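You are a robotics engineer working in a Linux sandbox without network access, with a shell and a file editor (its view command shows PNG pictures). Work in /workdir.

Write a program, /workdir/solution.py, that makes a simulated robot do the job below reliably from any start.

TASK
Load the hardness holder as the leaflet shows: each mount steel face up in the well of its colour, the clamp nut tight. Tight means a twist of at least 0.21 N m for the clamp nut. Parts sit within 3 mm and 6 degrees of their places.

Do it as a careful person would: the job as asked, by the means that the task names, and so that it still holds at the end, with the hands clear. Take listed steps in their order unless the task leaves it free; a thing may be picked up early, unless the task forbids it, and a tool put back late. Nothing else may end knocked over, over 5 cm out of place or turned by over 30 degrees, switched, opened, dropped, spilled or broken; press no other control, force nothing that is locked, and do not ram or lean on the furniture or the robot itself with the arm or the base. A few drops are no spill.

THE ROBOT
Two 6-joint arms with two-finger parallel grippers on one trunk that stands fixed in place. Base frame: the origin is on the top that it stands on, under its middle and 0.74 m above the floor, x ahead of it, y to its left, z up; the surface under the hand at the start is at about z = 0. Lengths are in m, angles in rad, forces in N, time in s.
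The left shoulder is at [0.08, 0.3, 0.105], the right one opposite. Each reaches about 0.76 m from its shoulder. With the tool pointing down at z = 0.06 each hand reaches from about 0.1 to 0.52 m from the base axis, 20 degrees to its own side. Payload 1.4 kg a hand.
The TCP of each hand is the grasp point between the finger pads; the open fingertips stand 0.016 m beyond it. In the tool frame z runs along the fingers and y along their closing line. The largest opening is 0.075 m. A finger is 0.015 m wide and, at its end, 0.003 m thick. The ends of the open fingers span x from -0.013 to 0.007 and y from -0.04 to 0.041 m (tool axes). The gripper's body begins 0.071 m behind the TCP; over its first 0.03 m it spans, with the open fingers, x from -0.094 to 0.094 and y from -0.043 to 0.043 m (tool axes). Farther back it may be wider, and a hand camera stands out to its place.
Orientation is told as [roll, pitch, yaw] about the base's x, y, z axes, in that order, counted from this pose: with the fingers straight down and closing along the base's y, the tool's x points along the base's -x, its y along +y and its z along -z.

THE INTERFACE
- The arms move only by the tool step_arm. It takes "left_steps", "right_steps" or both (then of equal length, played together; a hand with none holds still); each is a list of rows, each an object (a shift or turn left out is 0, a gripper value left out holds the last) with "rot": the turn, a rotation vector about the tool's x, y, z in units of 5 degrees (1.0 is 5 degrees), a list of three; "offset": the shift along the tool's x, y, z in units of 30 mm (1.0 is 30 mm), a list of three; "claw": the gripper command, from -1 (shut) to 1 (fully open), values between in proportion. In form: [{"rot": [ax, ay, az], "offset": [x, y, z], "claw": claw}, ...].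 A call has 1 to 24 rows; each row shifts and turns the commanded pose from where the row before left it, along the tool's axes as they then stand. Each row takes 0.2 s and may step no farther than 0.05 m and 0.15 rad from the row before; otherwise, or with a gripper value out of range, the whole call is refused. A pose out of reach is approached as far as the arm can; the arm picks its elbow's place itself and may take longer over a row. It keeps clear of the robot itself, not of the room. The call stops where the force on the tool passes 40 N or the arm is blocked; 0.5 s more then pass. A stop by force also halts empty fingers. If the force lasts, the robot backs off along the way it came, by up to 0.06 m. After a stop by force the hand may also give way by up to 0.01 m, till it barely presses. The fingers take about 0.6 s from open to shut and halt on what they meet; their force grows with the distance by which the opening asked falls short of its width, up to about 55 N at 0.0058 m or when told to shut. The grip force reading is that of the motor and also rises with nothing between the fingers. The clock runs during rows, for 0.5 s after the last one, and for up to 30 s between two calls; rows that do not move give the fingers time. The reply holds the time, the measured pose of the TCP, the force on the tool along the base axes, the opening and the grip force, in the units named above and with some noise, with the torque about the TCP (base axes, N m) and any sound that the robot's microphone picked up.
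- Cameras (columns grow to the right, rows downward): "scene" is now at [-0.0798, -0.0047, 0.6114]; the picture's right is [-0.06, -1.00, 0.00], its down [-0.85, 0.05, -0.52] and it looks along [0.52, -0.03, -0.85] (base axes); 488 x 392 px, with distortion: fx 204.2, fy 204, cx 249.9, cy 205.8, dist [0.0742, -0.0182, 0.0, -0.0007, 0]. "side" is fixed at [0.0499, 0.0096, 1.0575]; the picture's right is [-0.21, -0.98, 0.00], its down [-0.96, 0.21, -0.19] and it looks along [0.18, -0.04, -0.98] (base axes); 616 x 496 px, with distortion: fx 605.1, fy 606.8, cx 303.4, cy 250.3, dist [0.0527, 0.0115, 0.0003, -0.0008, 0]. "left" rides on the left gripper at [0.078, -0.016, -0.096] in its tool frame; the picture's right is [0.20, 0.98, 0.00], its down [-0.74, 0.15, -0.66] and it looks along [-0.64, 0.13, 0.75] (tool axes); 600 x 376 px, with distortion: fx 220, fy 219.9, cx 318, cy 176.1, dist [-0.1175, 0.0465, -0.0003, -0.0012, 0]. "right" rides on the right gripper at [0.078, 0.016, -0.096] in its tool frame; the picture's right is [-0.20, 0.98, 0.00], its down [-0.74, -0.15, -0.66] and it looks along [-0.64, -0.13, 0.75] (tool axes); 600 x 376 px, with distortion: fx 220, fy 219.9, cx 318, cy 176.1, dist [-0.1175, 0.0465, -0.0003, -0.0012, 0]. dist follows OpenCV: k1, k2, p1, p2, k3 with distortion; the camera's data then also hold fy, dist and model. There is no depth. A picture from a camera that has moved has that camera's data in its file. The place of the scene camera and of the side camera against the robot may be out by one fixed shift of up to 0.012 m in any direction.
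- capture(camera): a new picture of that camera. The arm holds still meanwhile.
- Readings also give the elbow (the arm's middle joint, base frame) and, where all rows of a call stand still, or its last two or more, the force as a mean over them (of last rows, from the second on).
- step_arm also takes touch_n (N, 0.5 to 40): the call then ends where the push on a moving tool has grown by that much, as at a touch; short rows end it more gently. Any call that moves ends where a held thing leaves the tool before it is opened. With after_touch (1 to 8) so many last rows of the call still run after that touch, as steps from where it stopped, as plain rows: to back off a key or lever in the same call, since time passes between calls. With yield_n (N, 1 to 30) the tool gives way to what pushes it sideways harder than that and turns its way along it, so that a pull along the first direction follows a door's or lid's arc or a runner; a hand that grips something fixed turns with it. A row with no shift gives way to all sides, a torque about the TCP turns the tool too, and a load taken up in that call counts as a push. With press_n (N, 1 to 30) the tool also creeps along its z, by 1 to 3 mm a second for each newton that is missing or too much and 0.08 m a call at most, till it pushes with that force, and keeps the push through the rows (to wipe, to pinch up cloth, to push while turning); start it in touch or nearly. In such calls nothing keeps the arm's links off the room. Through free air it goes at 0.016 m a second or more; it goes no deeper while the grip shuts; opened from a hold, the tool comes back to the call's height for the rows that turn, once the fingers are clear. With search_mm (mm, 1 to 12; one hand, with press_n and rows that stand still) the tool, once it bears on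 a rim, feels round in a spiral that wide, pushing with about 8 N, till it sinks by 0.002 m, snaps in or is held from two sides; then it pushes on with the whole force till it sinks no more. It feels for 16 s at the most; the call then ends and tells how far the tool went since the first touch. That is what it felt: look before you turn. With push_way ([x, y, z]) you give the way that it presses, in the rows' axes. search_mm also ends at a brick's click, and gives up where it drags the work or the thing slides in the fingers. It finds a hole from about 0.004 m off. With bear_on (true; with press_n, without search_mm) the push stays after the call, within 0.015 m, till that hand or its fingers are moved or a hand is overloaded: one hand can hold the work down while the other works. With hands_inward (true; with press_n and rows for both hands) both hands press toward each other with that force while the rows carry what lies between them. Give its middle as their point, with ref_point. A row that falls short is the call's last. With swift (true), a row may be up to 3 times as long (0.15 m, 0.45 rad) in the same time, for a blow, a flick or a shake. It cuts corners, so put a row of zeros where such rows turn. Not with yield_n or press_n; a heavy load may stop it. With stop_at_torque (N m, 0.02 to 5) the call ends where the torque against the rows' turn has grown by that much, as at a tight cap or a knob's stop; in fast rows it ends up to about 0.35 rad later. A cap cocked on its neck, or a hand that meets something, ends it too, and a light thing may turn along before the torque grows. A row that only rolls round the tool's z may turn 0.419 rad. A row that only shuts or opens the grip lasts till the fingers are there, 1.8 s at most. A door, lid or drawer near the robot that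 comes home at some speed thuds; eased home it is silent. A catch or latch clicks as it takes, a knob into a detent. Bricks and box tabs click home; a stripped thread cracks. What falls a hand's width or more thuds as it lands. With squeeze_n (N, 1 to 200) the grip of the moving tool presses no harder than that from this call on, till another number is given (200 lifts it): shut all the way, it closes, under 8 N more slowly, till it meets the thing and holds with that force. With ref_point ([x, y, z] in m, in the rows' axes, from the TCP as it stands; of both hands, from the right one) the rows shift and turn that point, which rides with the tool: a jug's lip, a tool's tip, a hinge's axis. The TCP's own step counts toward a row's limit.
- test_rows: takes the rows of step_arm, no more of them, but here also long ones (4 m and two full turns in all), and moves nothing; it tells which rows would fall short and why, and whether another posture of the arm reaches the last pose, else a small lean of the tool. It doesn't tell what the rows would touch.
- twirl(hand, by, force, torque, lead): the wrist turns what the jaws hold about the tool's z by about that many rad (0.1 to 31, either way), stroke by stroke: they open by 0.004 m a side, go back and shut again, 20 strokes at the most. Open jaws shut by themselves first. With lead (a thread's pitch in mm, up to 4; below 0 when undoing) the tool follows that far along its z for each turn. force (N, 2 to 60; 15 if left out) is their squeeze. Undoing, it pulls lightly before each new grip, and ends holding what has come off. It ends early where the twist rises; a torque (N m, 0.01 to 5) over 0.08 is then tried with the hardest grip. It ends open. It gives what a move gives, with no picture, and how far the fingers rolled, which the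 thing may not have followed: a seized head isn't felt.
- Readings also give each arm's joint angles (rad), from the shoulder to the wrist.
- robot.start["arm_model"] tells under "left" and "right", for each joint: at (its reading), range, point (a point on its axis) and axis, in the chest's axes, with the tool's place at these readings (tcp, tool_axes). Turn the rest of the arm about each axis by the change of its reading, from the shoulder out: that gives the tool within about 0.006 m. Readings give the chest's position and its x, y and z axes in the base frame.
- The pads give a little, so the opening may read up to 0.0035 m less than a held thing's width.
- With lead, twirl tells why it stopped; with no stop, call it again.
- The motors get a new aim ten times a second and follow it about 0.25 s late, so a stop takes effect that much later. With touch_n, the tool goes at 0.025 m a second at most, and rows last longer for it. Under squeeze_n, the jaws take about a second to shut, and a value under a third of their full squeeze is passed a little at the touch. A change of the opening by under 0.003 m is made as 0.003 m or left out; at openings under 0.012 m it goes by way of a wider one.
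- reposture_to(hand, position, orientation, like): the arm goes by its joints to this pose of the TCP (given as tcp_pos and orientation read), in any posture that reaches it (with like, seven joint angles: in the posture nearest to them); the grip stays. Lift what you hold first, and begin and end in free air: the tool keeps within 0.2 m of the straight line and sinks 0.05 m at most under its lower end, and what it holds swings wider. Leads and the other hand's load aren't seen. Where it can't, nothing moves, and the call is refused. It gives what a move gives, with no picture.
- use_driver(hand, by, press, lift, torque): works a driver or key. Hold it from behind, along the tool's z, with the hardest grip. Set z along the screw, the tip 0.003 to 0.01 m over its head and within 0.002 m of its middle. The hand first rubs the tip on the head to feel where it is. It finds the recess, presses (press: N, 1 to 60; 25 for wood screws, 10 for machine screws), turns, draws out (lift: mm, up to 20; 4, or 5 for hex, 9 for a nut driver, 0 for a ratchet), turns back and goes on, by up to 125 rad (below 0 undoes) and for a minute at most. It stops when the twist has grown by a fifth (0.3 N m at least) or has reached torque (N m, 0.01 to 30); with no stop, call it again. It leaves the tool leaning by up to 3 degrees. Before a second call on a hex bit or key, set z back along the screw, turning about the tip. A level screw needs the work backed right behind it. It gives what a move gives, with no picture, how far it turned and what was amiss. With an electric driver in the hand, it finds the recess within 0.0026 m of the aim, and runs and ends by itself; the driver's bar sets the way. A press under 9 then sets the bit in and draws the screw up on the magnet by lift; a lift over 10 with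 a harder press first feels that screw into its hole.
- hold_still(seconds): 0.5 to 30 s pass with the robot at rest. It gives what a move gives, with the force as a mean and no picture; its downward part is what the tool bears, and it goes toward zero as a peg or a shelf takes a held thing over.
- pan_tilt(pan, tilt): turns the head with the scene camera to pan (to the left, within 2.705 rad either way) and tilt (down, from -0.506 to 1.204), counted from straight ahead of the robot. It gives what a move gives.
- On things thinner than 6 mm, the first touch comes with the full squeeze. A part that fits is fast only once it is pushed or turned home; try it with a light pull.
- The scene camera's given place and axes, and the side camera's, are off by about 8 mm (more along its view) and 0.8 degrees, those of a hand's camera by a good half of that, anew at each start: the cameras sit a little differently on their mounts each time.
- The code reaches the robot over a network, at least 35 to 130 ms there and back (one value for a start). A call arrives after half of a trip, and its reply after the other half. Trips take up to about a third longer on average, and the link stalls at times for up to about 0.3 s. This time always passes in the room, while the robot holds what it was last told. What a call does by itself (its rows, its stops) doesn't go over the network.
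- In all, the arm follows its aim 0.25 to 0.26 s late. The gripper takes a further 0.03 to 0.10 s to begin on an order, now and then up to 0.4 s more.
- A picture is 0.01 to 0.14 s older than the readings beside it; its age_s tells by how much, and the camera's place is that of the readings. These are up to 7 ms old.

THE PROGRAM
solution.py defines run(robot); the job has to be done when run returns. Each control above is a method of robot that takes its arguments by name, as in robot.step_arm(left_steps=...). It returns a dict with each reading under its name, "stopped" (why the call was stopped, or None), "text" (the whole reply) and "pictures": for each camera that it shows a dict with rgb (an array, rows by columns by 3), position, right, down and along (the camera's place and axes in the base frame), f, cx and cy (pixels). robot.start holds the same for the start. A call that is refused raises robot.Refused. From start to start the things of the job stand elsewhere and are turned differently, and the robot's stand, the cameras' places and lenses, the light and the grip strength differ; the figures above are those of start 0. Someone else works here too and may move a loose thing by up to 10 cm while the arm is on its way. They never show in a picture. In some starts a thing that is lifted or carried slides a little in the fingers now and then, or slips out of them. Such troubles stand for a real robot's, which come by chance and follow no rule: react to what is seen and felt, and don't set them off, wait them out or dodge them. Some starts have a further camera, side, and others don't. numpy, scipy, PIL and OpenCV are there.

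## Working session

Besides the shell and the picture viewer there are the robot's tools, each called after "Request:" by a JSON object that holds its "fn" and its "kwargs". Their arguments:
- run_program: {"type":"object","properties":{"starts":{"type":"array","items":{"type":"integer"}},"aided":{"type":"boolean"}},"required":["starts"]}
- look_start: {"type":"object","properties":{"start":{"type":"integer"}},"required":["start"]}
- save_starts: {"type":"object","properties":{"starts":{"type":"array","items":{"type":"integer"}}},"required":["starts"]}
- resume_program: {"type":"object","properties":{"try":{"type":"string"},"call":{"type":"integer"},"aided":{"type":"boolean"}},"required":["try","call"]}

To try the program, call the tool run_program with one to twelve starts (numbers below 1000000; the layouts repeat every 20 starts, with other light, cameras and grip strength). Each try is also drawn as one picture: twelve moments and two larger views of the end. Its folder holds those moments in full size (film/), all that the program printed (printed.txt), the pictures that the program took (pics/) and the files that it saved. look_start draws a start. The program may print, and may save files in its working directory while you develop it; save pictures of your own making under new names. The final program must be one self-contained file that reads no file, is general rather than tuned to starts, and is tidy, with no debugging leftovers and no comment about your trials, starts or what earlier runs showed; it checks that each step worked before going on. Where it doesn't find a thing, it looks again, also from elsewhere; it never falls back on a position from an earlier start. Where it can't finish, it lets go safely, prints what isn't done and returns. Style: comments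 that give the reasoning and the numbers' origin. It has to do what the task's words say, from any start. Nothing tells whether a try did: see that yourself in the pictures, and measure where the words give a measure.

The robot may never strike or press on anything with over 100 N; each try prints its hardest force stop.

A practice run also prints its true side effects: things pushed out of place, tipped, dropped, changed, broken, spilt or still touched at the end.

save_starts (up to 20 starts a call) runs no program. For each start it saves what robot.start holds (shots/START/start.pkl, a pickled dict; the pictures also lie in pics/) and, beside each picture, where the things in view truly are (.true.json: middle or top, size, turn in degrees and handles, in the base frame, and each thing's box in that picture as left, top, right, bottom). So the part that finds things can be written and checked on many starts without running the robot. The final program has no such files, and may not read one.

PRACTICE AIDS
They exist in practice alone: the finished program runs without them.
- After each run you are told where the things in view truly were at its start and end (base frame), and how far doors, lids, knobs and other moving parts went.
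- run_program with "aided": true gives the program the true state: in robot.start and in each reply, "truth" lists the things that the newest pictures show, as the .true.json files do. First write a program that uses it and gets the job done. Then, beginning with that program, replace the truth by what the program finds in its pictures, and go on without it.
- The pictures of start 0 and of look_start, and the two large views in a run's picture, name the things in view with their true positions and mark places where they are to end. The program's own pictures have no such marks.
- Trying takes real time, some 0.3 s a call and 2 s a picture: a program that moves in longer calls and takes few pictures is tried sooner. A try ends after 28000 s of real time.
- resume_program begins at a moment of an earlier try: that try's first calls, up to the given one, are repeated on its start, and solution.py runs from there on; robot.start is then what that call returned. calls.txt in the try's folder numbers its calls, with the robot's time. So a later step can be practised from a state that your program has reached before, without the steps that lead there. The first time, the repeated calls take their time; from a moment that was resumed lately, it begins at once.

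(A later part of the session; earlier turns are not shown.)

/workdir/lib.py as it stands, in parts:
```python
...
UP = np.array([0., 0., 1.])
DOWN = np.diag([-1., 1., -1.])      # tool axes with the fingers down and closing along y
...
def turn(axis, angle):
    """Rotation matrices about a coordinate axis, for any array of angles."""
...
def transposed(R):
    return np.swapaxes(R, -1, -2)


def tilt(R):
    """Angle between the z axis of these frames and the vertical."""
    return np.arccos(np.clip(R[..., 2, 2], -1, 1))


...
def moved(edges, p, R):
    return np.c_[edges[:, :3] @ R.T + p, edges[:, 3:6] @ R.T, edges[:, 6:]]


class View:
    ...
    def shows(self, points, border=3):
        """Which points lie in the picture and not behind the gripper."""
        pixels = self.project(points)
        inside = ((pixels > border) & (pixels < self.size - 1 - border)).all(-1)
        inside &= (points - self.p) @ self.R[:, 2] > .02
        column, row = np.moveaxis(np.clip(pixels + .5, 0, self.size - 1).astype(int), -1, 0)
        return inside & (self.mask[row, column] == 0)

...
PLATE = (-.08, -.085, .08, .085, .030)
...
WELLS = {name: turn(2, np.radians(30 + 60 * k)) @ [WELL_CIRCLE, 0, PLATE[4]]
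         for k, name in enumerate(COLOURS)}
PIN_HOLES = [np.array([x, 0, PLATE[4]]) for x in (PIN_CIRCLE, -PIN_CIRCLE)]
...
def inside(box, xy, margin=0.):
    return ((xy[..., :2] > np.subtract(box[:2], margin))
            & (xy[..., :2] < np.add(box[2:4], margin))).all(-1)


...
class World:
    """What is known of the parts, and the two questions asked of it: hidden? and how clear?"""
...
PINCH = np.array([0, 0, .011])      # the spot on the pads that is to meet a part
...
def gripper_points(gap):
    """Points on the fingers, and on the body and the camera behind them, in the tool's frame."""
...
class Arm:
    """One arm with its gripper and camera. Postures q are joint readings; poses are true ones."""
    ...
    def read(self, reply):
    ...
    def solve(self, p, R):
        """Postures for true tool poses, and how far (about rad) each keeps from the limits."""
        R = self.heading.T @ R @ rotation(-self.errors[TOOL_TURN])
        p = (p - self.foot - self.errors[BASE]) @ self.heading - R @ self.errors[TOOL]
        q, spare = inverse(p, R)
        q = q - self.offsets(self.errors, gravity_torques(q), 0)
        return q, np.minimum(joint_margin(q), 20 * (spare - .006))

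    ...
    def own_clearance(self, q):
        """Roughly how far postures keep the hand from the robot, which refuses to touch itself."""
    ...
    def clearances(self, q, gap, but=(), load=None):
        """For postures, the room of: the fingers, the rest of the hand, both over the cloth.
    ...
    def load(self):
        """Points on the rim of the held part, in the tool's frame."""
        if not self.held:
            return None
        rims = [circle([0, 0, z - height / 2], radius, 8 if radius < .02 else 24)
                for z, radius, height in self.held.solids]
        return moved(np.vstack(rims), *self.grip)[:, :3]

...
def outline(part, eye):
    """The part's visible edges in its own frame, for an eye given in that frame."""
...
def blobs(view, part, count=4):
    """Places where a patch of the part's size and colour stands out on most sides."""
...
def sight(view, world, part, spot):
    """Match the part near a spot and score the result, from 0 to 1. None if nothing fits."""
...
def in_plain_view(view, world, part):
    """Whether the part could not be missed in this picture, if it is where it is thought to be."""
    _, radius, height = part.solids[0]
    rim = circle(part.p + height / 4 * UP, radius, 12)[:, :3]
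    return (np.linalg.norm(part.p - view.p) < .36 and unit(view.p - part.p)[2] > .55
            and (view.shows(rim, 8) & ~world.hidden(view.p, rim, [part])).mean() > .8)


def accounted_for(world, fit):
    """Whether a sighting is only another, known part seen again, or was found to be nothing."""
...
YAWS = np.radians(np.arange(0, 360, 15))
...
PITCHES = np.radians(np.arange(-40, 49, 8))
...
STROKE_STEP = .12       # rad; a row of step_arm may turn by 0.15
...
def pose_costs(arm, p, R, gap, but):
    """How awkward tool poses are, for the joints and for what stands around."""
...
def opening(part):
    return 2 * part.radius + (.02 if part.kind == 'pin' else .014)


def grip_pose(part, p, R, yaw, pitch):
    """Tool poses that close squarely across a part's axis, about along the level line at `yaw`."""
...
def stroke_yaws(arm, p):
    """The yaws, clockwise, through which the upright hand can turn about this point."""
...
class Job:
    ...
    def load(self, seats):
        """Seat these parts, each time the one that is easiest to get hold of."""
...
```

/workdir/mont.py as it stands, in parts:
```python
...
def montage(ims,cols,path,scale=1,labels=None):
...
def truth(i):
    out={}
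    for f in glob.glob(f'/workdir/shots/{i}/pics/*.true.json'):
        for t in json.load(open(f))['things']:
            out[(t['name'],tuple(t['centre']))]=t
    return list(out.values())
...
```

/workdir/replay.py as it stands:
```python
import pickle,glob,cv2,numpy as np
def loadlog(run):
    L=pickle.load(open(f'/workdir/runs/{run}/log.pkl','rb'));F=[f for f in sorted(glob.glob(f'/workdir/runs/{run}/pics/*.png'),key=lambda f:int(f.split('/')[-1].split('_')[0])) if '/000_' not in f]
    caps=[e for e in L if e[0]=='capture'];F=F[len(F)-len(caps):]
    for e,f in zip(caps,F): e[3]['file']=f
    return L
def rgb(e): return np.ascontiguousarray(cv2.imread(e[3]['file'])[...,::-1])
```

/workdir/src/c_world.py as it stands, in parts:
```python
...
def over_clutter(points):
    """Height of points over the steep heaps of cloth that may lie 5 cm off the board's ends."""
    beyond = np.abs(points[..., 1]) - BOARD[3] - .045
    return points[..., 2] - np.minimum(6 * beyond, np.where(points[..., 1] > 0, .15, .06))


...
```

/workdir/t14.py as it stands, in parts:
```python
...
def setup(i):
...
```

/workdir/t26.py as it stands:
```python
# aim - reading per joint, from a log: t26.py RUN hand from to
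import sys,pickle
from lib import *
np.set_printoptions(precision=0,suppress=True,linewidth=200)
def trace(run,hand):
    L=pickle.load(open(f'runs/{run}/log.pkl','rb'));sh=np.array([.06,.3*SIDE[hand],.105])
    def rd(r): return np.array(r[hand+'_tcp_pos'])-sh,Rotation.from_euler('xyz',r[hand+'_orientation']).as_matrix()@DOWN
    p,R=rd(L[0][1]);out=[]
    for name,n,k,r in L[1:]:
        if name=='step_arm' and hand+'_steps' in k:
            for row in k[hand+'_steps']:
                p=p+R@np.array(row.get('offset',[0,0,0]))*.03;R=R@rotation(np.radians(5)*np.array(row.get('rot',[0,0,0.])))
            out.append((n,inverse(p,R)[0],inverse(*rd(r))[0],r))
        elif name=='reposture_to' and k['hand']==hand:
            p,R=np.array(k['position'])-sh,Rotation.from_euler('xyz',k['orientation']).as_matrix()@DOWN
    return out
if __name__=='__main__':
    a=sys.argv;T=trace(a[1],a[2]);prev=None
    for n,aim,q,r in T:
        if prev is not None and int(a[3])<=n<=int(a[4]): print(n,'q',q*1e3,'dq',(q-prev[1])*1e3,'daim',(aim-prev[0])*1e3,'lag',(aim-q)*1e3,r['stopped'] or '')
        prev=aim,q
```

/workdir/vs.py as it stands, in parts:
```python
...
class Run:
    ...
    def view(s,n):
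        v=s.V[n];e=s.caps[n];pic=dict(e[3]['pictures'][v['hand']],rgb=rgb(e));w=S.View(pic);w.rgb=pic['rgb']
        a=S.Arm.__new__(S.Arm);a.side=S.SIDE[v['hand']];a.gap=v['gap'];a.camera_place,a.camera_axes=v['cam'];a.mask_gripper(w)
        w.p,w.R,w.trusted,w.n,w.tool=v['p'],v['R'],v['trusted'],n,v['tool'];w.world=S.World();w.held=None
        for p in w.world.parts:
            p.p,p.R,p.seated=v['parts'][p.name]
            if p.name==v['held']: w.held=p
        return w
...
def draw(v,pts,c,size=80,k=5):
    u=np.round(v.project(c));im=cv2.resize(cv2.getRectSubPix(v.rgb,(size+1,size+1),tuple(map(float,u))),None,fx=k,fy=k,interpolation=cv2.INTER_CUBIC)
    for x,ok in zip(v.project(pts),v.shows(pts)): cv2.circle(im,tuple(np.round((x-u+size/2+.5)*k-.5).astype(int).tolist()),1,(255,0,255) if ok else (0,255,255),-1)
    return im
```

```bash
cd /workdir; python3 - <<'EOF'
from t26 import *
import glob
for run in ['019_start72','019_start69','019_start70','019_start76','019_start73','019_start62','019_start66','019_start67','019_start68']:
  for hand in ('left','right'):
    T=trace(run,hand);N=np.array([t[0] for t in T]);lag=np.array([t[1]-t[2] for t in T])*1e3
    s=''
    for part in np.array_split(np.arange(min(len(T),240)),4):
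        lo,hi=np.percentile(lag[part],[12,88],axis=0);s+=' n%d %s'%(N[part[0]],(lo+hi)/2)
    print(run[-2:],hand[0],s)
T=trace('019_start72','left')
for n,aim,q,r in T[:60:2]: print(n,'q',q*1e3,'lag',(aim-q)*1e3,r['stopped'] or '')
EOF
```

```text
72 l  n2 [ 1. -8.  2. -2. -0.  1.] n168 [-16. -27.  19.  20.  -5.   6.] n365 [-39. -16.   3.  16. -14.  32.] n458 [-38. -18.   5.  17. -15.  30.]
72 r  n1 [ 0. -0. -3. -2. -1.  1.] n269 [ 1. -0. -2. -6.  3. -1.] n4583 [ 1.  3. -4. -3.  1. -1.] n4742 [ -0.  -3.  -1. -13.   0. -14.]
69 l  n2 [ 1.  1. -7.  0.  1.  0.] n107 [  0.   5. -13.   3.   0.  -2.] n211 [  1.   6. -17.   4.   2.  -4.] n342 [ -0.   7. -17.   3.  -1.  -2.]
69 r  n1 [-1.  1. -4. -1. -1. -2.] n247 [ 0. -6. -6. -1.  7.  0.] n390 [ -3.  -5.   5. -14.   0.  -4.] n513 [ -6. -23.   0. -12.   1.  -7.]
70 l  n2 [-0.  1.  1. -5.  2.  3.] n170 [ 3.  2. -1. -7.  1.  1.] n362 [ 4. -4. -0. -9.  0. -2.] n453 [ -1.  -2. -20.   3.  15. -11.]
70 r  n1 [-1. -5.  0. -1.  0.  1.] n112 [ 1. -5.  4. -6.  0. -0.] n182 [ 2. -7.  4. -5.  2.  2.] n218 [ -0. -17.  -3.   1.  -1.   2.]
76 l  n2 [  1.   3. -10.   3.   0.   0.] n129 [ -2.   5.   5. -21.   4.   2.] n264 [ -4.   4.   8. -24.   7.  12.] n458 [-5.  2.  3. -7.  1.  8.]
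76 r  n1 [ 0. -2. -4. -1.  0.  0.] n405 [ 2. -2. -3. -0. -0. -1.] n613 [ 5. -4. -1.  1. -1. -2.] n802 [  1. -25.   9. -17.  -5.  -9.]
73 l  n2 [ 1. -4.  1. -6.  0.  2.] n167 [ 4. -2.  3. -7. -0.  0.] n281 [ 4. -5.  5. -7.  1.  2.] n388 [  2.  -9.   9. -11.   1.   2.]
73 r  n1 [ 1. -5. -2. -3. -0. -0.] n265 [-1. -8.  9. -5.  3. -7.] n498 [ -1. -13. -13.   3.   3.  -5.] n559 [ -3.   4. -41.  26.  10. -35.]
62 l  n2 [ 0. -3.  1. -3. -1. -0.] n215 [  3.  -3.  16. -21.  -2.  -1.] n323 [ 3. -3.  7. -4.  2.  0.] n406 [  2. -14.  14.  -8.   3.   2.]
62 r  n1 [ 0.  1.  1. -6. -1.  1.] n108 [-1.  3.  4. -9. -1.  2.] n236 [ 0.  1.  4. -7. -0.  4.] n378 [  1.  -8.  19. -12.  -3. -10.]
66 l  n2 [  4.   1.   8. -20.  -1.   3.] n82 [ 1. -3. -4. -3.  0.  1.] n211 [ 1. -2. -3. -3. -0.  2.] n328 [ 2. -2. -7. -3.  1. -1.]
66 r  n1 [ 1.  2. -5.  2. -0. -0.] n152 [ 2. -0. -4. -2.  2. -2.] n280 [ 1.  2. -4. -3.  1.  1.] n438 [  1.   2.   8.  -6.  -0. -11.]
67 l  n2 [ 2. -5. -1. -3. -1. -0.] n62 [ 2. -6. -0. -5.  0.  0.] n90 [ 1.  7. 13. -1.  2.  2.] n208 [ 4. -0. -4. -2. -1. -2.]
67 r  n1 [-0. -1.  1. -1.  0.  1.] n178 [-0. -2.  0. -4.  3.  1.] n334 [ 0.  1.  2. -5.  2.  1.] n440 [  1.  -5.  13.  -6.  -2. -10.]
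68 l  n2 [ 1. -6.  2. -2. -1.  0.] n192 [ 3. -2. -5. -1.  3. -3.] n251 [-0.  4.  1. -3.  3. -0.] n386 [ 3. -1. -5.  1.  1.  1.]
68 r  n1 [-1.  1. -7. -2. -0.  2.] n130 [ 2.  1.  1. -3.  1.  2.] n416 [-1. -7.  6. -3.  2.  7.] n542 [ -7. -31.  18. -13.  -1.  -5.]
2 q [ -10.  360. -351.  -82.  -18.   17.] lag [ -1. -15. -20.  21.  -0.   1.] 
20 q [ -213.    37.   232.  -197.   347. -1361.] lag [  7.  15.  13.  16.  16. -15.] 
24 q [-1057.   630.  -488.  -299.  -517.  1816.] lag [ -3.  25. -34. -16. -23.  46.] 
27 q [-863.  584. -439. -266. -349. 1922.] lag [  4. -26.   7.  22.  12.  10.] 
37 q [-671.  420.  -62. -470.  -98. -649.] lag [ -0.   6.  29. -29. -13. -16.] 
41 q [-664.  431.   51. -608.  -89. -654.] lag [  8.  17.  24. -31.  14.  15.] 
45 q [-664.  432.   64. -626.  -91. -645.] lag [  7.  19.  12. -18. -14.   7.] 
48 q [-667.  419.  -33. -518.  -89. -647.] lag [ -2. -36. -22.  22.  11.   9.] 
52 q [-1133.   503.  -188.  -476.   -14.     2.] lag [  7.  19.  21. -28.  15.  11.] 
55 q [-1128.   508.  -149.  -520.   -11.     4.] lag [  8.  25.  10. -17.  19.  17.] 
58 q [-1137.   503.  -190.  -472.   -11.    -3.] lag [ -6. -36.  13. -23.  13. -14.] 
61 q [-1126.   516.  -158.  -508.    -8.     9.] lag [  7.  14.  18. -26.  14.  13.] 
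64 q [-1134.   502.  -197.  -472.   -16.     1.] lag [  7. -41.  25. -26.  15.  13.] 
67 q [-1126.   510.  -150.  -513.    -9.     5.] lag [  6. -38.  16. -24.  15.  16.] 
70 q [-1139.   503.  -190.  -474.   -18.    -1.] lag [ -7.  16.  19. -25.  18.  15.] 
73 q [-1128.   512.  -162.  -505.    -6.     9.] lag [  9.  17.  24. -29.  12.  14.] 
77 q [-1143.   483.  -199.  -454.   -21.   -11.] lag [ -8. -26. -30.  28. -18.  -8.] 
79 q [-1134.   506.  -175.  -490.   -13.     5.] lag [ 11.  19.  18. -24.  10.  10.] 
83 q [-1144.   503.  -218.  -442.   -23.     3.] lag [ -5. -38. -19.  22. -15. -19.] 
85 q [-1133.   502.  -173.  -490.    -9.     4.] lag [ 11.  21.  17. -24.  11.  13.] 
89 q [-1134.   514.  -136.  -540.    -8.     6.] lag [ -3.  20.  22. -22.  12. -14.] 
93 q [-1127.   516.  -120.  -561.    -8.     4.] lag [  6.  22.  15. -22.  13. -11.] 
96 q [-587.  -36.  501. -464.  -10. -520.] lag [  6.  -2.  26. -24. -16. -13.] 
100 q [-593.  -12.  626. -617.   -4. -521.] lag [ -1.  12.  17. -24.   8.   9.] 
103 q [-590.  -11.  626. -618.   -4. -522.] lag [ -3.  11.  17. -24.   8.  10.] 
107 q [-784.  292.  118. -417.  -39. 1541.] lag [  5.  17.  14. -22.  15.  17.] 
110 q [-776.  310.  139. -458.  -26. 1535.] lag [  6.  13.  19. -26.  12.  20.] 
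114 q [-782.  318.  181. -512.  -24. 1540.] lag [ -2.  17.  16. -23.   9. -12.] 
118 q [-777.  319.  186. -518.  -29. 1534.] lag [  4.  18.  24. -34. -14.  -5.] 
121 q [-1105.   581.  -287.  -423.  -359.  1890.] lag [  1.  20.   9. -16. -16.  15.] 
```

```bash
cd /workdir; python3 - <<'EOF'
from t26 import *
T=trace('019_start72','left')
for n,aim,q,r in T:
    if 119<=n<=185: print(n,'aim',aim*1e3,'lag',(aim-q)*1e3,r['stopped'] or '')
print(T[62][3]['text'])
EOF
awk '$1>=130 && $1<=280' runs/019_start72/out.txt | cut -c1-170 | grep -v "search\|feel\|lined"| head -20; awk '$1>=130 && $1<=280' runs/019_start72/out.txt | grep -c search
```

```text
119 aim [-773.  260.   34. -337.  -14. 1554.] lag [  1. -26. -26.  22.  12.  18.] 
121 aim [-1104.   601.  -278.  -439.  -375.  1905.] lag [  1.  20.   9. -16. -16.  15.] 
123 aim [ 507.   74.  -88. -222.   13.  -10.] lag [  6. -23.  19.  23.  11. -17.] 
168 aim [ -382.    40.   196.  -193.   350. -1476.] lag [-24. -50.  38.  42.  12.  -5.] 
171 aim [-1287.   -67.   715.  -162.   248.  -496.] lag [-67. -30.  16.  57. -53.  54.] 
174 aim [-351. -151.  774. -247.  331. -651.] lag [-10. -50.  41.  14.  -4.  -2.] 
177 aim [ 496.   61.  -67. -261.  -30.   27.] lag [  6. -45.  27.  -0.  -3.   2.] 
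184 aim [ 513. -584.  610. -194.   80.  528.] lag [ 22. -36.  13.  20.  24. -19.] 
clock: 259.1
left_tcp_pos: [0.1934, 0.3374, 0.077]
left_orientation: [0.028, 0.494, -1.046]
left_contact_force: [2.1, -1.3, -0.3]
left_mean force: [1.92, -1.37, 0.46]
left_torque: [0.02, 0.02, 0.04]
left_finger_gap: 0.0749
left_grip_force: 0.1
left_joint angles: [0.339, -0.099, 0.0, 2.302, 1.311, 1.906, -0.649]
left_elbow: [0.054, 0.302, 0.368]
right_tcp_pos: [0.3303, -0.4508, 0.1879]
right_orientation: [-0.004, -0.266, -0.502]
right_contact_force: [-2.4, 1.1, -2.4]
right_mean force: [-2.43, 0.7, -1.66]
right_torque: [0.04, 0.0, 0.0]
right_finger_gap: 0.0749
right_grip_force: 0.0
right_joint angles: [-0.508, 0.094, 0.0, 1.463, 1.319, 1.574, -0.003]
right_elbow: [0.0989, -0.3219, 0.3682]
left joints allow a turn about the tool's z of: [0.873, -2.967]
chest position: [-0.0, 0.0001, 0.105]
chest axes: [[1.0, 0.0, 0.0], [0.0, 1.0, 0.0], [0.0, 0.0, 1.0]]
head pan, tilt: [0.192, 1.075]
130   pick red (-70.1 -181.4 19.7 T0 y77) q1.0 seen true(-70 -180 20 T0 y77) fix 0.74/42 err [ 0.1 -0.2  1.5]
132   shut 28.9
135 put red (-67.6 -178.9 49.9 T1 y77) q1.0 seen true(-68 -178 51 T1 y77) right cost 0.0 yaw 0 pitch 0 FINAL [ 46.8 -27.   32. ] T0
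137 INTERRUPTED a part has slipped out of the fingers
141 seek red ?
143 seek red ?
145 seek red ?
238 inspect red (48.4 -26.2 40.0 T0 y-7) q2.2 seen true(46 -27 32 T0 y-7)
238 plan red (48.4 -26.2 40.0 T0 y-7) q2.2 seen true(46 -27 32 T0 y-7) right cost 0.0 yaw 135 pitch 0 FINAL [ 46.8 -27.   32. ] T0
242   pick red (48.3 -31.1 40.0 T0 y-7) q1.0 seen true(46 -27 32 T0 y-7) fix 0.87/335 err [ -3.7  -3.1 -37.1]
244   pick red (46.5 -27.3 32.0 T0 y-7) q4.1 seen true(46 -27 32 T0 y-7) fix 0.86/277 err [  1.7   1.9 -23.6]
246   pick red (46.5 -27.1 32.0 T0 y-7) q1.0 seen true(46 -27 32 T0 y-7) fix 0.86/267 err [  1.2   0.6 -15. ]
248   pick red (46.4 -27.1 32.1 T0 y-7) q1.0 seen true(46 -27 32 T0 y-7) fix 0.84/234 err [ 0.9 -0.7 -0.6]
250   shut 28.9
253 put red (46.4 -27.3 57.3 T1 y-7) q1.0 seen true(46 -27 57 T1 y-7) right cost 0.0 yaw 0 pitch 0 FINAL [ 46.8 -27.   32. ] T0
279   check 0.84 32 [ 0.  -0.7 -0.1]
279 SEATED red (46.8 -27.7 31.9 T0 y-1) q1.0 seen true(47 -27 32 T0 y-2)
279 plan blue (-34.2 -281.6 20.0 T0 y-97) q3.9 seen true(-34 -281 20 T0 y-98) right cost 0.6 yaw 60 pitch 8 FINAL [ 0. 54. 32.] T0
35
```

```bash
cd /workdir; export OMP_NUM_THREADS=1 OPENBLAS_NUM_THREADS=1; cat > t27.py <<'EOF'
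# on-plate sightings: raw scores for seated mounts (true) and empty wells (false)
import sys
from vs import *
from lib import *
import lib
if len(sys.argv)>2: exec(open(sys.argv[2]).read(),lib.__dict__)
for run in eval(sys.argv[1]):
    r=Run(run);T={};F={}
    ns=[n for n in sorted(r.V) if n<420 and not r.V[n]['held'] and r.V[n]['tool'][0][2]>.085 and r.V[n]['trusted'] and np.linalg.norm(r.V[n]['p']-[0,0,.03])<.32]
    for n in ns[::max(1,len(ns)//12)]:
        v=r.view(n);w=v.world
        for P in w.mounts+w.pins:
            p,R,s=P.p,P.R,P.seated
            if P.kind=='pin' and not s and P is w.pins[1]: continue
            P.p=None
            fits=[f for f in (sight(v,w,P,x) for x in blobs(v,P) if inside(PLATE,x,.01)) if f and not accounted_for(w,f)]
            if s:
                P.p=p
                if in_plain_view(v,w,P):
                    d=sight(v,w,P,p)
                    T.setdefault(P.colour,[]).append('%d/%d'%(100*max([f.score for f in fits if np.linalg.norm(f.p-p)<.004],default=0),100*d.score if d else 0))
            else:
                seat=WELLS[P.colour]+.002*UP if P.kind=='mount' else PIN_HOLES[0]+.009*UP
                d=sight(v,w,P,seat) if v.shows(seat) else None
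                F.setdefault(P.colour,[]).append('%d/%d'%(100*max([f.score for f in fits],default=0),100*d.score if d else 0))
            P.p=p
    print(run,'TRUE',*['%s %s |'%(k[:3],' '.join(x[:5])) for k,x in T.items()]);print('   FALSE',*['%s %s |'%(k[:3],' '.join(sorted(x,key=lambda s:-max(map(int,s.split('/'))))[:2])) for k,x in F.items()],flush=True)
EOF
timeout 550 python3 t27.py "['019_start72','019_start69','019_start76','019_start62']"
```

```text
019_start72 TRUE bla 0/41 0/0 0/61 0/57 0/62 | gre 0/40 0/49 62/61 0/65 0/52 |
   FALSE gre 23/9 12/12 | blu 42/41 35/1 | yel 33/1 33/3 | whi 23/24 19/24 | bla 83/0 78/0 | red 58/69 51/59 | bra 19/0 17/0 |
019_start69 TRUE gre 0/44 0/48 0/53 49/50 0/48 | blu 0/50 0/58 43/45 0/56 63/64 | yel 0/60 0/48 0/44 0/59 | whi 0/34 0/32 | bla 0/25 | bra 0/18 |
   FALSE gre 55/0 41/47 | blu 29/60 48/49 | yel 49/46 39/48 | whi 69/67 0/30 | bla 91/24 80/0 | red 51/50 48/0 | bra 59/60 22/0 |
019_start76 TRUE blu 0/63 0/65 0/66 0/46 0/64 | gre 0/17 52/51 0/72 62/62 | yel 53/53 0/0 0/45 0/65 42/42 | whi 0/59 25/25 0/43 60/60 0/45 | red 0/44 0/75 0/42 0/60 0/53 |
   FALSE gre 53/72 0/26 | blu 24/24 24/0 | yel 42/45 20/0 | whi 0/21 16/0 | bla 75/4 75/50 | red 19/0 18/0 | bra 26/0 11/0 |
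019_start62 TRUE blu 0/64 0/52 0/64 32/32 30/30 | yel 0/24 0/52 0/0 0/0 0/62 | whi 0/41 0/17 0/48 0/20 62/63 | red 0/51 0/46 0/26 0/51 0/47 | bla 0/47 0/30 0/57 0/55 0/23 | gre 42/42 65/65 0/61 | bra 0/28 0/63 0/37 0/20 |
   FALSE gre 27/7 23/0 | blu 35/44 22/0 | yel 15/40 25/0 | whi 57/57 9/0 | bla 84/40 81/59 | red 34/44 32/0 | bra 46/78 5/0 |
```

```bash
cd /workdir; export OMP_NUM_THREADS=1 OPENBLAS_NUM_THREADS=1; cat > t28.py <<'EOF'
import sys
from vs import *
from lib import *
from mont import montage
ims=[];lab=[]
for run in ['019_start72','019_start69','019_start62']:
    r=Run(run);out=[]
    ns=[n for n in sorted(r.V) if n<300 and not r.V[n]['held'] and r.V[n]['tool'][0][2]>.085 and r.V[n]['trusted'] and np.linalg.norm(r.V[n]['p']-[0,0,.03])<.32]
    for n in ns[::max(1,len(ns)//10)]:
        v=r.view(n);w=v.world
        for P in w.mounts:
            if P.seated: continue
            p=P.p;P.p=None
            out+=[(f.score,n,P,f,v) for f in (sight(v,w,P,x) for x in blobs(v,P) if inside(PLATE,x,.01)) if f and not accounted_for(w,f) and f.score>.5]
            P.p=p
    out.sort(key=lambda e:-e[0])
    for s,n,P,f,v in out[:6]:
        ims.append(draw(v,moved(outline(P,f.R.T@(v.p-f.p)),f.p,f.R)[:,:3],f.p,70,3));lab.append('%s %.2f z%.0f T%.0f'%(P.colour[:3],s,f.p[2]*1e3,np.degrees(tilt(f.R))))
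montage(ims,6,'v/a.png',1,lab)
EOF
timeout 550 python3 t28.py
```

```text
(no output)
```

View /workdir/v/a.png

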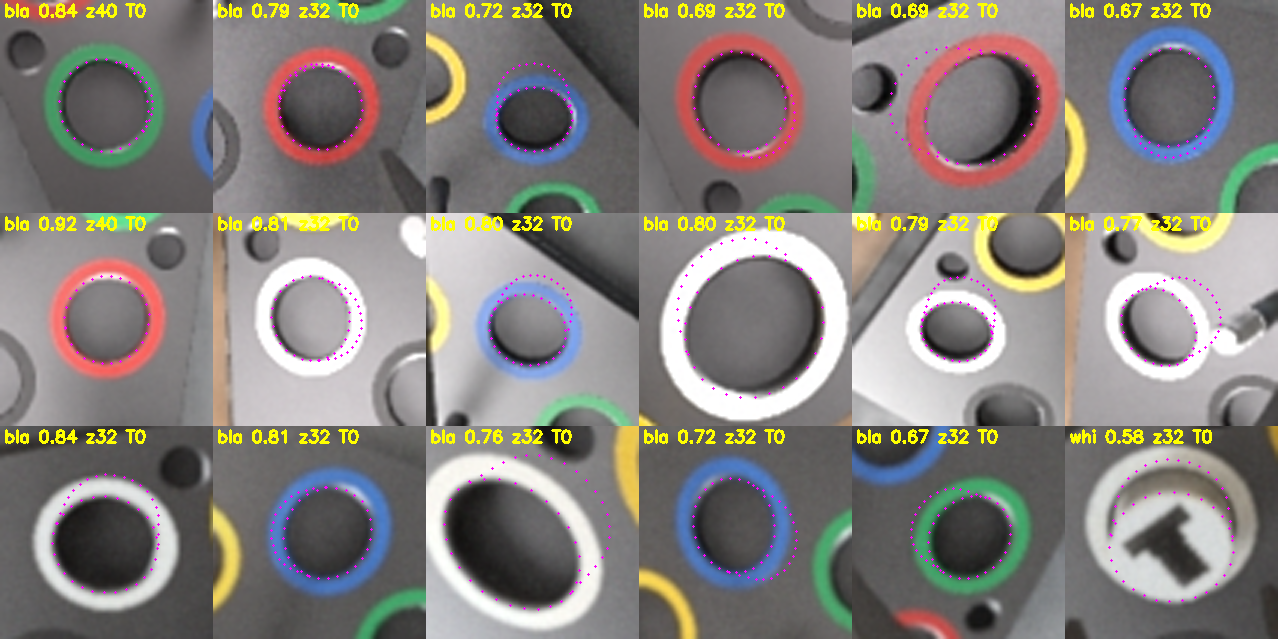

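```bash
cd /workdir; export OMP_NUM_THREADS=1 OPENBLAS_NUM_THREADS=1; cat > st.py <<'EOF'
import pickle
from lib import *
np.set_printoptions(precision=2,suppress=True,linewidth=200)
def state(run,N=None):
    H,S=pickle.load(open(f'runs/{run}/states.pkl','rb'));N=max(S) if N is None else max(k for k in S if k<=N);st=pickle.loads(S[N]);w=World();A=[]
    for p,d in zip(w.parts,st['parts']): p.__dict__.update(d)
    for d in st['arms']:
        a=Arm.__new__(Arm);a.__dict__.update(d);a.world=w;a.held=None if d['held'] is None else w.parts[d['held']];A.append(a)
    return w,A,st['arm']
EOF
python3 - <<'EOF'
from st import *
w,A,k=state('019_start70',440);print(k)
for a in A:
    p=w.nut.p+PINCH
    yaws=-STROKE_STEP*np.arange(-25,26)-a.solve(p,DOWN)[0][5]
    q,m=a.solve(p+np.zeros((51,3)),turn(2,yaws)@DOWN)
    print(a.hand,len(stroke_yaws(a,p)),'margin',m[8:43:2],'\n q3',q[8:43:2,3],'\n q2',q[8:43:2,2],'own',a.own_clearance(q).min(), a.errors[:10]*1e3)
for run in ['019_start69','019_start73','019_start76','019_start72','019_start62']:
    w,A,k=state(run);print(run,[len(stroke_yaws(a,np.array([0,0,z]))) for z in (.094,.085) for a in A])
EOF
awk '$1>=4503 && $1<=4560' runs/019_start72/out.txt | cut -c1-170 | grep -v "search\|feel\|lined"| head -28;  awk '$1>=4560 && $1<=4770' runs/019_start72/out.txt | cut -c1-170 | grep -v "search\|feel\|lined"| head -16
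```

```text
1
right 6 margin [ 0.16  0.14  0.12  0.1   0.08  0.06  0.05  0.04  0.03  0.04  0.05  0.07  0.09  0.11  0.13  0.15  0.17 -0.02] 
 q3 [-0.25 -0.23 -0.21 -0.18 -0.16 -0.15 -0.13 -0.12 -0.12 -0.13 -0.14 -0.15 -0.17 -0.2  -0.22 -0.24 -0.26 -0.27] 
 q2 [-0.08 -0.14 -0.2  -0.27 -0.32 -0.38 -0.42 -0.44 -0.45 -0.44 -0.41 -0.36 -0.31 -0.25 -0.19 -0.12 -0.06 -0.01] own 0.09794876240655107 [ 25.17  -9.12 -16.11 -50.41 -33.1  -59.94   1.39   1.94  11.28  12.09]
left 9 margin [-0.02  0.2   0.18  0.16  0.14  0.12  0.11  0.09  0.08  0.08  0.08  0.09  0.11  0.12  0.14  0.16  0.18  0.16] 
 q3 [-0.3  -0.28 -0.27 -0.25 -0.23 -0.21 -0.19 -0.18 -0.17 -0.17 -0.17 -0.18 -0.19 -0.21 -0.23 -0.25 -0.27 -0.28] 
 q2 [-0.   -0.05 -0.11 -0.17 -0.24 -0.29 -0.34 -0.38 -0.4  -0.4  -0.39 -0.36 -0.32 -0.27 -0.21 -0.15 -0.09 -0.03] own 0.10500908882272456 [ 19.5   -0.68 -13.02 -30.17  -8.51 -45.2    0.98   1.53   9.37   7.09]
019_start69 [33, 11, 33, 33]
019_start73 [33, 7, 33, 10]
019_start76 [33, 5, 33, 7]
019_start72 [33, 33, 33, 33]
019_start62 [34, 0, 34, 0]
4503 INTERRUPTED the part does not go in
4503 GAVE UP the washer would not go to its place
4503 put washer (5.9 -2.9 85.2 T1 y15) q1.0  true(7 -4 85 T0 y0) left cost 4.1 yaw 0 pitch 0 relay [120.  70.  14.] T8
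4512   set down washer (135.3 60.4 12.0 T0 y-134) q4.8  true(135 60 12 T0 y-149)
4514 inspect washer (134.6 61.0 12.0 T0 y-134) q4.3  true(135 60 12 T0 y-149)
4514 plan washer (134.6 61.0 12.0 T0 y-134) q4.3 inferred true(135 60 12 T0 y-149) left cost 1.4 yaw 270 pitch 0 FINAL [ 0.  0. 64.] T0
4516   pick washer (135.1 60.1 12.0 T0 y-134) q1.0 inferred true(135 60 12 T0 y-149) fix 0.71/220 err [ -3.2   5.6 -43. ]
4518   pick washer (135.1 59.3 11.9 T0 y-134) q1.0 inferred true(135 60 12 T0 y-149) fix 0.66/185 err [ -4.2   6.8 -21.2]
4520   pick washer (135.1 59.1 11.8 T0 y-134) q1.0 inferred true(135 60 12 T0 y-149) fix 0.68/185 err [ -4.4   6.3 -21.2]
4522   pick washer (135.1 59.3 11.6 T0 y-134) q1.0 inferred true(135 60 12 T0 y-149) fix 0.66/184 err [ -4.7   6.7 -21.3]
4524   pick washer (135.3 58.8 11.5 T0 y-134) q1.0 inferred true(135 60 12 T0 y-149) fix 0.62/163 err [-4.2  6.1 -4.4]
4526   pick washer (135.3 59.0 11.3 T0 y-134) q1.0 inferred true(135 60 12 T0 y-149) fix 0.62/163 err [-2.9  4.5 -4.7]
4528   pick washer (135.4 58.9 11.2 T0 y-134) q1.0 inferred true(135 60 12 T0 y-149) fix 0.61/163 err [-3.8  5.6 -4.5]
4530   shut 0.0
4532 INTERRUPTED the fingers did not close on the part
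4534 inspect washer (134.3 61.1 12.0 T0 y-134) q4.2 inferred true(135 60 12 T0 y-149)
4534 plan washer (134.3 61.1 12.0 T0 y-134) q4.2 inferred true(135 60 12 T0 y-149) left cost 1.6 yaw 60 pitch -8 FINAL [ 0.  0. 64.] T0
4537   pick washer (135.1 60.0 12.1 T0 y-134) q1.0 inferred true(135 60 12 T0 y-149) fix 0.90/133 err [ -4.9  -6.8 -37.3]
4539   pick washer (135.1 59.9 12.2 T0 y-134) q1.0 inferred true(135 60 12 T0 y-149) fix 0.89/122 err [ -2.5  -6.9 -20.7]
4541   pick washer (135.3 60.1 12.2 T0 y-134) q1.0 inferred true(135 60 12 T0 y-149) fix 0.89/121 err [ -2.3  -7.6 -20.5]
4543   pick washer (135.1 60.0 12.3 T0 y-134) q1.0 inferred true(135 60 12 T0 y-149) fix 0.90/119 err [ -3.   -8.2 -20.3]
4545   pick washer (135.5 60.3 12.4 T0 y-134) q1.0 inferred true(135 60 12 T0 y-149) fix 0.87/104 err [-0.3 -7.4 -4.7]
4547   pick washer (135.4 61.5 12.4 T0 y-134) q1.0 inferred true(135 60 12 T0 y-149) fix 0.89/102 err [ 0.8 -8.5 -3.3]
4549   pick washer (135.7 61.2 12.3 T0 y-134) q1.0 inferred true(135 60 12 T0 y-149) fix 0.90/102 err [ 0.6 -6.8 -3.3]
4551   shut 0.0
4553 INTERRUPTED the fingers did not close on the part
4555 seek washer ?
4557 seek washer ?
4636 inspect washer (27.6 -431.1 14.6 T90 y-139) q0.0  true(131 62 12 T0 y-150)
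4638 inspect washer ?
4640 seek washer ?
4642 seek washer ?
4644 seek washer ?
4726 GAVE UP the washer was not found
4730 seek washer ?
4732 seek washer ?
4734 seek washer ?
4749 inspect washer (130.9 61.7 12.0 T0 y0) q4.8  true(131 62 12 T0 y-150)
4749 plan washer (130.9 61.7 12.0 T0 y0) q4.8 inferred true(131 62 12 T0 y-150) left cost 1.4 yaw 285 pitch 0 FINAL [ 0.  0. 64.] T0
4752   pick washer (131.9 61.9 12.0 T0 y0) q1.0 inferred true(131 62 12 T0 y-150) fix 0.75/204 err [ -1.1   2.5 -35.2]
4754   pick washer (131.6 61.4 11.9 T0 y0) q1.0 inferred true(131 62 12 T0 y-150) fix 0.78/173 err [ -2.1   8.  -20.9]
4756   pick washer (131.5 61.1 11.9 T0 y0) q1.0 inferred true(131 62 12 T0 y-150) fix 0.78/170 err [ -3.5   8.2 -20.7]
4758   pick washer (131.9 60.9 11.9 T0 y0) q1.0 inferred true(131 62 12 T0 y-150) fix 0.77/166 err [ -4.8   8.7 -19.8]
4760   pick washer (131.6 60.3 11.8 T0 y0) q1.0 inferred true(131 62 12 T0 y-150) fix 0.70/150 err [-4.1  7.2 -3.6]
```

```bash
cd /workdir; for s in 76 62; do grep "plan\|SEATED\|INTERR\|GAVE\|STUCK\|set down" runs/019_start$s/out.txt | grep -v "SEATED" | cut -c1-150 | sed 's/true([^)]*)//' | head -34; done
```

```text
40 plan green (132.2 127.0 20.0 T0 y1) q3.4 seen  left cost 0.2 yaw 270 pitch -8 FINAL [46.8 27.  32. ] T0
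83   STUCK
91   STUCK
104 plan blue (-118.2 -19.3 10.0 T0 y-83) q2.6 seen  left cost 0.0 yaw 330 pitch 0 FINAL [ 0. 54. 32.] T0
135 plan yellow (34.1 264.3 20.0 T0 y-94) q4.4 seen  left cost 0.0 yaw 300 pitch 0 FINAL [-46.8  27.   32. ] T0
160 plan white (-6.4 155.3 20.0 T0 y-8) q3.0 seen  left cost 0.1 yaw 30 pitch 0 FINAL [-46.8 -27.   32. ] T0
191 plan red (-147.5 -76.2 10.0 T0 y-40) q4.6 seen  right cost 0.0 yaw 105 pitch 0 FINAL [ 46.8 -27.   32. ] T0
232 plan black (26.4 358.3 15.0 T90 y-85) q3.6 inferred  left cost 12.9 yaw 95 pitch 32 relay [ -20.  -140.    24.1] T18
250 INTERRUPTED the fingers did not close on the part
262 plan black (35.6 354.2 15.0 T90 y-83) q1.0 inferred  left cost 14.5 yaw 97 pitch 40 relay [ -20.  -140.    24.1] T18
281 INTERRUPTED the fingers did not close on the part
527 plan black (36.3 353.4 15.0 T90 y-82) q2.6 inferred  left cost 12.9 yaw 98 pitch 32 relay [ -20.  -140.    24.1] T18
553   set down black (-21.0 -137.5 20.0 T0 y167) q0.0 inferred 
555 plan black (-27.2 -136.4 20.0 T0 y63) q4.3 seen  right cost 0.0 yaw 0 pitch 0 FINAL [ -0. -54.  32.] T0
583 plan first (-109.7 114.5 17.0 T0 y0) q4.1   right cost 0.2 yaw 120 pitch -8 FINAL [66.  0. 39.] T0
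604   STUCK
618   STUCK
626   STUCK
626 INTERRUPTED the part must have shifted in the fingers
634   set down first (118.7 -107.5 27.0 T0 y-150) q4.5  
634 plan first (118.7 -107.5 27.0 T0 y-150) q4.5   right cost 0.2 yaw 15 pitch -8 FINAL [66.  0. 39.] T0
654   STUCK
667 plan second (-68.3 157.3 27.0 T0 y0) q5.1   left cost 0.0 yaw 15 pitch 0 FINAL [-66.   0.  39.] T0
704 plan window (74.6 -205.7 19.8 T1 y-0) q4.3   right cost 0.2 yaw 90 pitch -8 FINAL [ 0.  0. 52.] T0
735 plan washer (-50.0 265.1 20.0 T0 y0) q3.8   left cost 0.5 yaw 300 pitch 8 FINAL [ 0.  0. 64.] T0
761 plan clamp (132.4 213.7 18.0 T0 y0) q4.5   left cost 0.8 yaw 15 pitch -16 FINAL [ 0.  0. 83.] T0
878 INTERRUPTED stopped in row 21 (right hand): the held thing left the tool; the commanded pose is now the measured one
29 plan blue (-33.5 -279.4 20.0 T0 y-10) q4.5 seen  right cost 0.0 yaw 345 pitch 0 FINAL [ 0. 54. 32.] T0
57 plan yellow (127.7 -77.3 20.0 T0 y-117) q5.1 seen  right cost 0.0 yaw 270 pitch 0 FINAL [-46.8  27.   32. ] T0
82 plan white (-66.0 152.8 20.0 T0 y161) q3.1 seen  right cost 0.0 yaw 135 pitch 0 FINAL [-46.8 -27.   32. ] T0
118 plan red (-45.9 -129.0 20.0 T0 y3) q2.5 seen  right cost 0.0 yaw 0 pitch 0 FINAL [ 46.8 -27.   32. ] T0
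146 plan black (121.2 63.4 20.0 T0 y179) q4.4 seen  right cost 0.1 yaw 120 pitch 0 FINAL [ -0. -54.  32.] T0
190 plan green (-116.9 314.0 15.0 T90 y-76) q2.4 seen  left cost 15.6 yaw 1 pitch 16 relay [ 15. 190.  25.] T90
214   set down green (14.5 251.6 25.0 T90 y-19) q3.8 seen 
214 plan green (14.5 251.6 25.0 T90 y-19) q3.8 seen  right cost 6.9 yaw 58 pitch -40 relay [120.  -80.   24.1] T18
235   set down green (119.6 -86.0 20.0 T0 y-164) q4.1 seen 
235 plan green (119.6 -86.0 20.0 T0 y-164) q4.1 seen  right cost 0.0 yaw 270 pitch 0 FINAL [46.8 27.  32. ] T0
277 plan first (-49.9 214.5 27.0 T0 y0) q5.3   right cost 0.2 yaw 315 pitch 0 FINAL [66.  0. 39.] T0
306 plan second (26.8 340.8 17.0 T0 y0) q3.1 inferred  left cost 1.4 yaw 60 pitch -16 FINAL [-66.   0.  39.] T0
342 plan window (74.5 -205.5 20.1 T0 y-0) q3.5   right cost 0.0 yaw 45 pitch 0 FINAL [ 0.  0. 52.] T0
371 plan washer (-49.4 265.0 20.0 T0 y0) q5.2   right cost 0.4 yaw 315 pitch 8 FINAL [ 0.  0. 64.] T0
400 plan clamp (140.6 225.4 18.0 T0 y0) q2.4   left cost 1.9 yaw 330 pitch -24 FINAL [ 0.  0. 83.] T0
```

```bash
cd /workdir; export OMP_NUM_THREADS=1 OPENBLAS_NUM_THREADS=1; cat > t29.py <<'EOF'
from t14 import *
np.set_printoptions(precision=0,suppress=True,linewidth=200)
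for i in eval(sys.argv[1]):
    w,A=setup(i)
    for P in w.parts:
        if P.p[1]>.335:
            print(i,P.name,P.p*1e3,'axis',P.R[:,2]*100)
            if abs(P.R[2,2])>.5: continue
            a=A[0]
            for y in YAWS[::12]+np.arctan2(P.R[1,2],P.R[0,2]):
                pl,tool=grip_pose(P,P.p,P.R,y+0*PITCHES,PITCHES);q,m=a.solve(pl,tool)
                f,b=gripper_points(opening(P));F,B=(pl[:,None]+x@transposed(tool) for x in (f,b))
                fi,re,cl=a.clearances(q,opening(P),[P])
                print('  yaw %.0f'%np.degrees(y),'margin',m*100,'\n     fing',over_clutter(F).min(1)*1e3,'body',over_clutter(B).min(1)*1e3,'\n     fi',np.minimum(fi,.099)*1e3,'re',np.minimum(re,.099)*1e3,'cost',pose_costs(a,pl,tool,opening(P),[P]))
print(np.degrees(PITCHES))
EOF
python3 t29.py 'range(20)'; python3 - <<'EOF'
from mont import *
for i in (2,3,11,16):
    print(i,[(t['centre'],t['tilt'],t['yaw']) for t in truth(i) if t['name']=='polished mount' and t['tilt']>50])
EOF
```

```text
0 white mount [-83. 349.  10.] axis [  0.   0. 100.]
2 second guide pin [ 26. 343.  17.] axis [  0.   0. 100.]
3 yellow mount [ 14. 355.  15.] axis [  0. 100.   0.]
  yaw 90 margin [-19.  -5.   8.  20.  29.  27.  25.  25.  26.  27.  30.  33.] 
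     fing [  97.   96.   64.    4.  -53.  -82.  -99. -106. -113. -121. -129. -137.] body [ 142.   37.  -22.  -30.  -41.  -53.  -67.  -82.  -98. -115. -133. -150.] 
     fi [15. 16. 17. 18. 19. 18. 18. 18. 19. 18. 17. 17.] re [15. 31. 51. 79. 99. 99. 99. 99. 99. 69. 35. -0.] cost [inf inf  2.  1.  3.  6.  6.  6.  6.  6.  6. inf]
  yaw 270 margin [23. 27. 27. 28. 30. 33. 36. 40. 45. 41. 33. 25.] 
     fing [-85. -70. -15.  44.  92.  89.  87.  86.  86.  87.  89.  92.] body [-133. -115.  -98.  -82.  -67.  -53.  -41.  -30.  -22.   37.  142.  248.] 
     fi [15. 16. 17. 18. 20. 20. 20. 18. 16.  8. -4. -6.] re [ 35.  69.  99.  99.  99.  99.  99.  79.  51.  31.  15. -20.] cost [10. 10. 10. 10.  8.  7.  6.  1.  1.  0. inf inf]
5 white mount [ 79. 342.  15.] axis [ 0. 45. 89.]
6 yellow mount [  3. 344.  15.] axis [ 0. 41. 91.]
7 green mount [ 13. 343.  15.] axis [ 0. 41. 91.]
8 black mount [-34. 346.  14.] axis [ 0. 37. 93.]
8 first guide pin [ 17. 342.  17.] axis [  0.   0. 100.]
10 white mount [-68. 346.  10.] axis [  0.   0. 100.]
11 green mount [ 86. 359.  15.] axis [  0. 100.   0.]
  yaw 90 margin [50. 53. 57. 61. 59. 54. 47. 39. 31. 21. 10. -1.] 
     fing [  73.   72.   40.  -20.  -76.  -87.  -99. -106. -120. -126. -132. -138.] body [ 118.   13.  -22.  -30.  -41.  -53.  -67.  -82.  -98. -115. -133. -150.] 
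     fi [15. 16. 17. 18. 20. 22. 21. 20. 19. 18. 17. 17.] re [11. 13. 44. 74. 70. 69. 74. 72. 67. 62. 35. -0.] cost [ 1.  1.  1.  1.  5.  6.  6.  6.  6.  7. inf inf]
  yaw 270 margin [-26. -14.  -4.   5.  14.  22.  29.  37.  44.  47.  46.  47.] 
     fing [-89. -78. -39.  20.  68.  65.  63.  62.  62.  63.  65.  68.] body [-133. -115.  -98.  -82.  -67.  -53.  -41.  -30.  -22.   13.  118.  224.] 
     fi [15. 16. 17. 18. 20. 22. 21. 19. 19. 15. 11.  2.] re [ 35.  68.  74.  77.  74.  69.  70.  72.  44.  13.  11. -20.] cost [inf inf inf 12.  9.  7.  6.  1.  1.  1.  1. inf]
11 white mount [-53. 339.  16.] axis [ 0. 54. 84.]
12 yellow mount [ 34. 339.  16.] axis [ 0. 54. 84.]
15 yellow mount [-86. 345.  10.] axis [  0.   0. 100.]
15 first guide pin [ 50. 338.  17.] axis [  0.   0. 100.]
16 black mount [ 27. 356.  15.] axis [  0. 100.   0.]
  yaw 90 margin [ 5. 19. 31. 33. 33. 33. 35. 37. 40. 44. 43. 35.] 
     fing [  91.   90.   58.   -2.  -59.  -82.  -99. -106. -113. -123. -132. -138.] body [ 136.   31.  -22.  -30.  -41.  -53.  -67.  -82.  -98. -115. -133. -150.] 
     fi [15. 16. 17. 18. 20. 19. 19. 19. 19. 18. 17. 17.] re [15. 19. 45. 76. 99. 99. 99. 99. 99. 69. 35. -0.] cost [ 2.  0.  1.  1.  3.  6.  6.  6.  6.  6.  6. inf]
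  yaw 270 margin [-0. 13. 26. 33. 33. 33. 33. 35. 37. 41. 45. 39.] 
     fing [-85. -76. -21.  38.  86.  83.  81.  80.  80.  81.  83.  86.] body [-133. -115.  -98.  -82.  -67.  -53.  -41.  -30.  -22.   31.  136.  242.] 
     fi [15. 16. 17. 18. 20. 21. 20. 19. 17. 13.  9.  2.] re [ 35.  69.  99.  99.  99.  99.  99.  76.  45.  19.  15. -20.] cost [inf 11. 10. 10.  8.  7.  6.  1.  1.  0.  0. inf]
18 first guide pin [-76. 353.  17.] axis [  0.   0. 100.]
19 first guide pin [-99. 339.  17.] axis [  0.   0. 100.]
[-40. -32. -24. -16.  -8.   0.   8.  16.  24.  32.  40.  48.]
2 [([0.162, 0.213, 0.015], 90, -86.0)]
3 [([0.294, 0.255, 0.015], 90, -3.0)]
11 [([0.366, 0.409, 0.015], 90, -173.0)]
16 [([0.307, 0.306, 0.015], 90, 6.0)]
```

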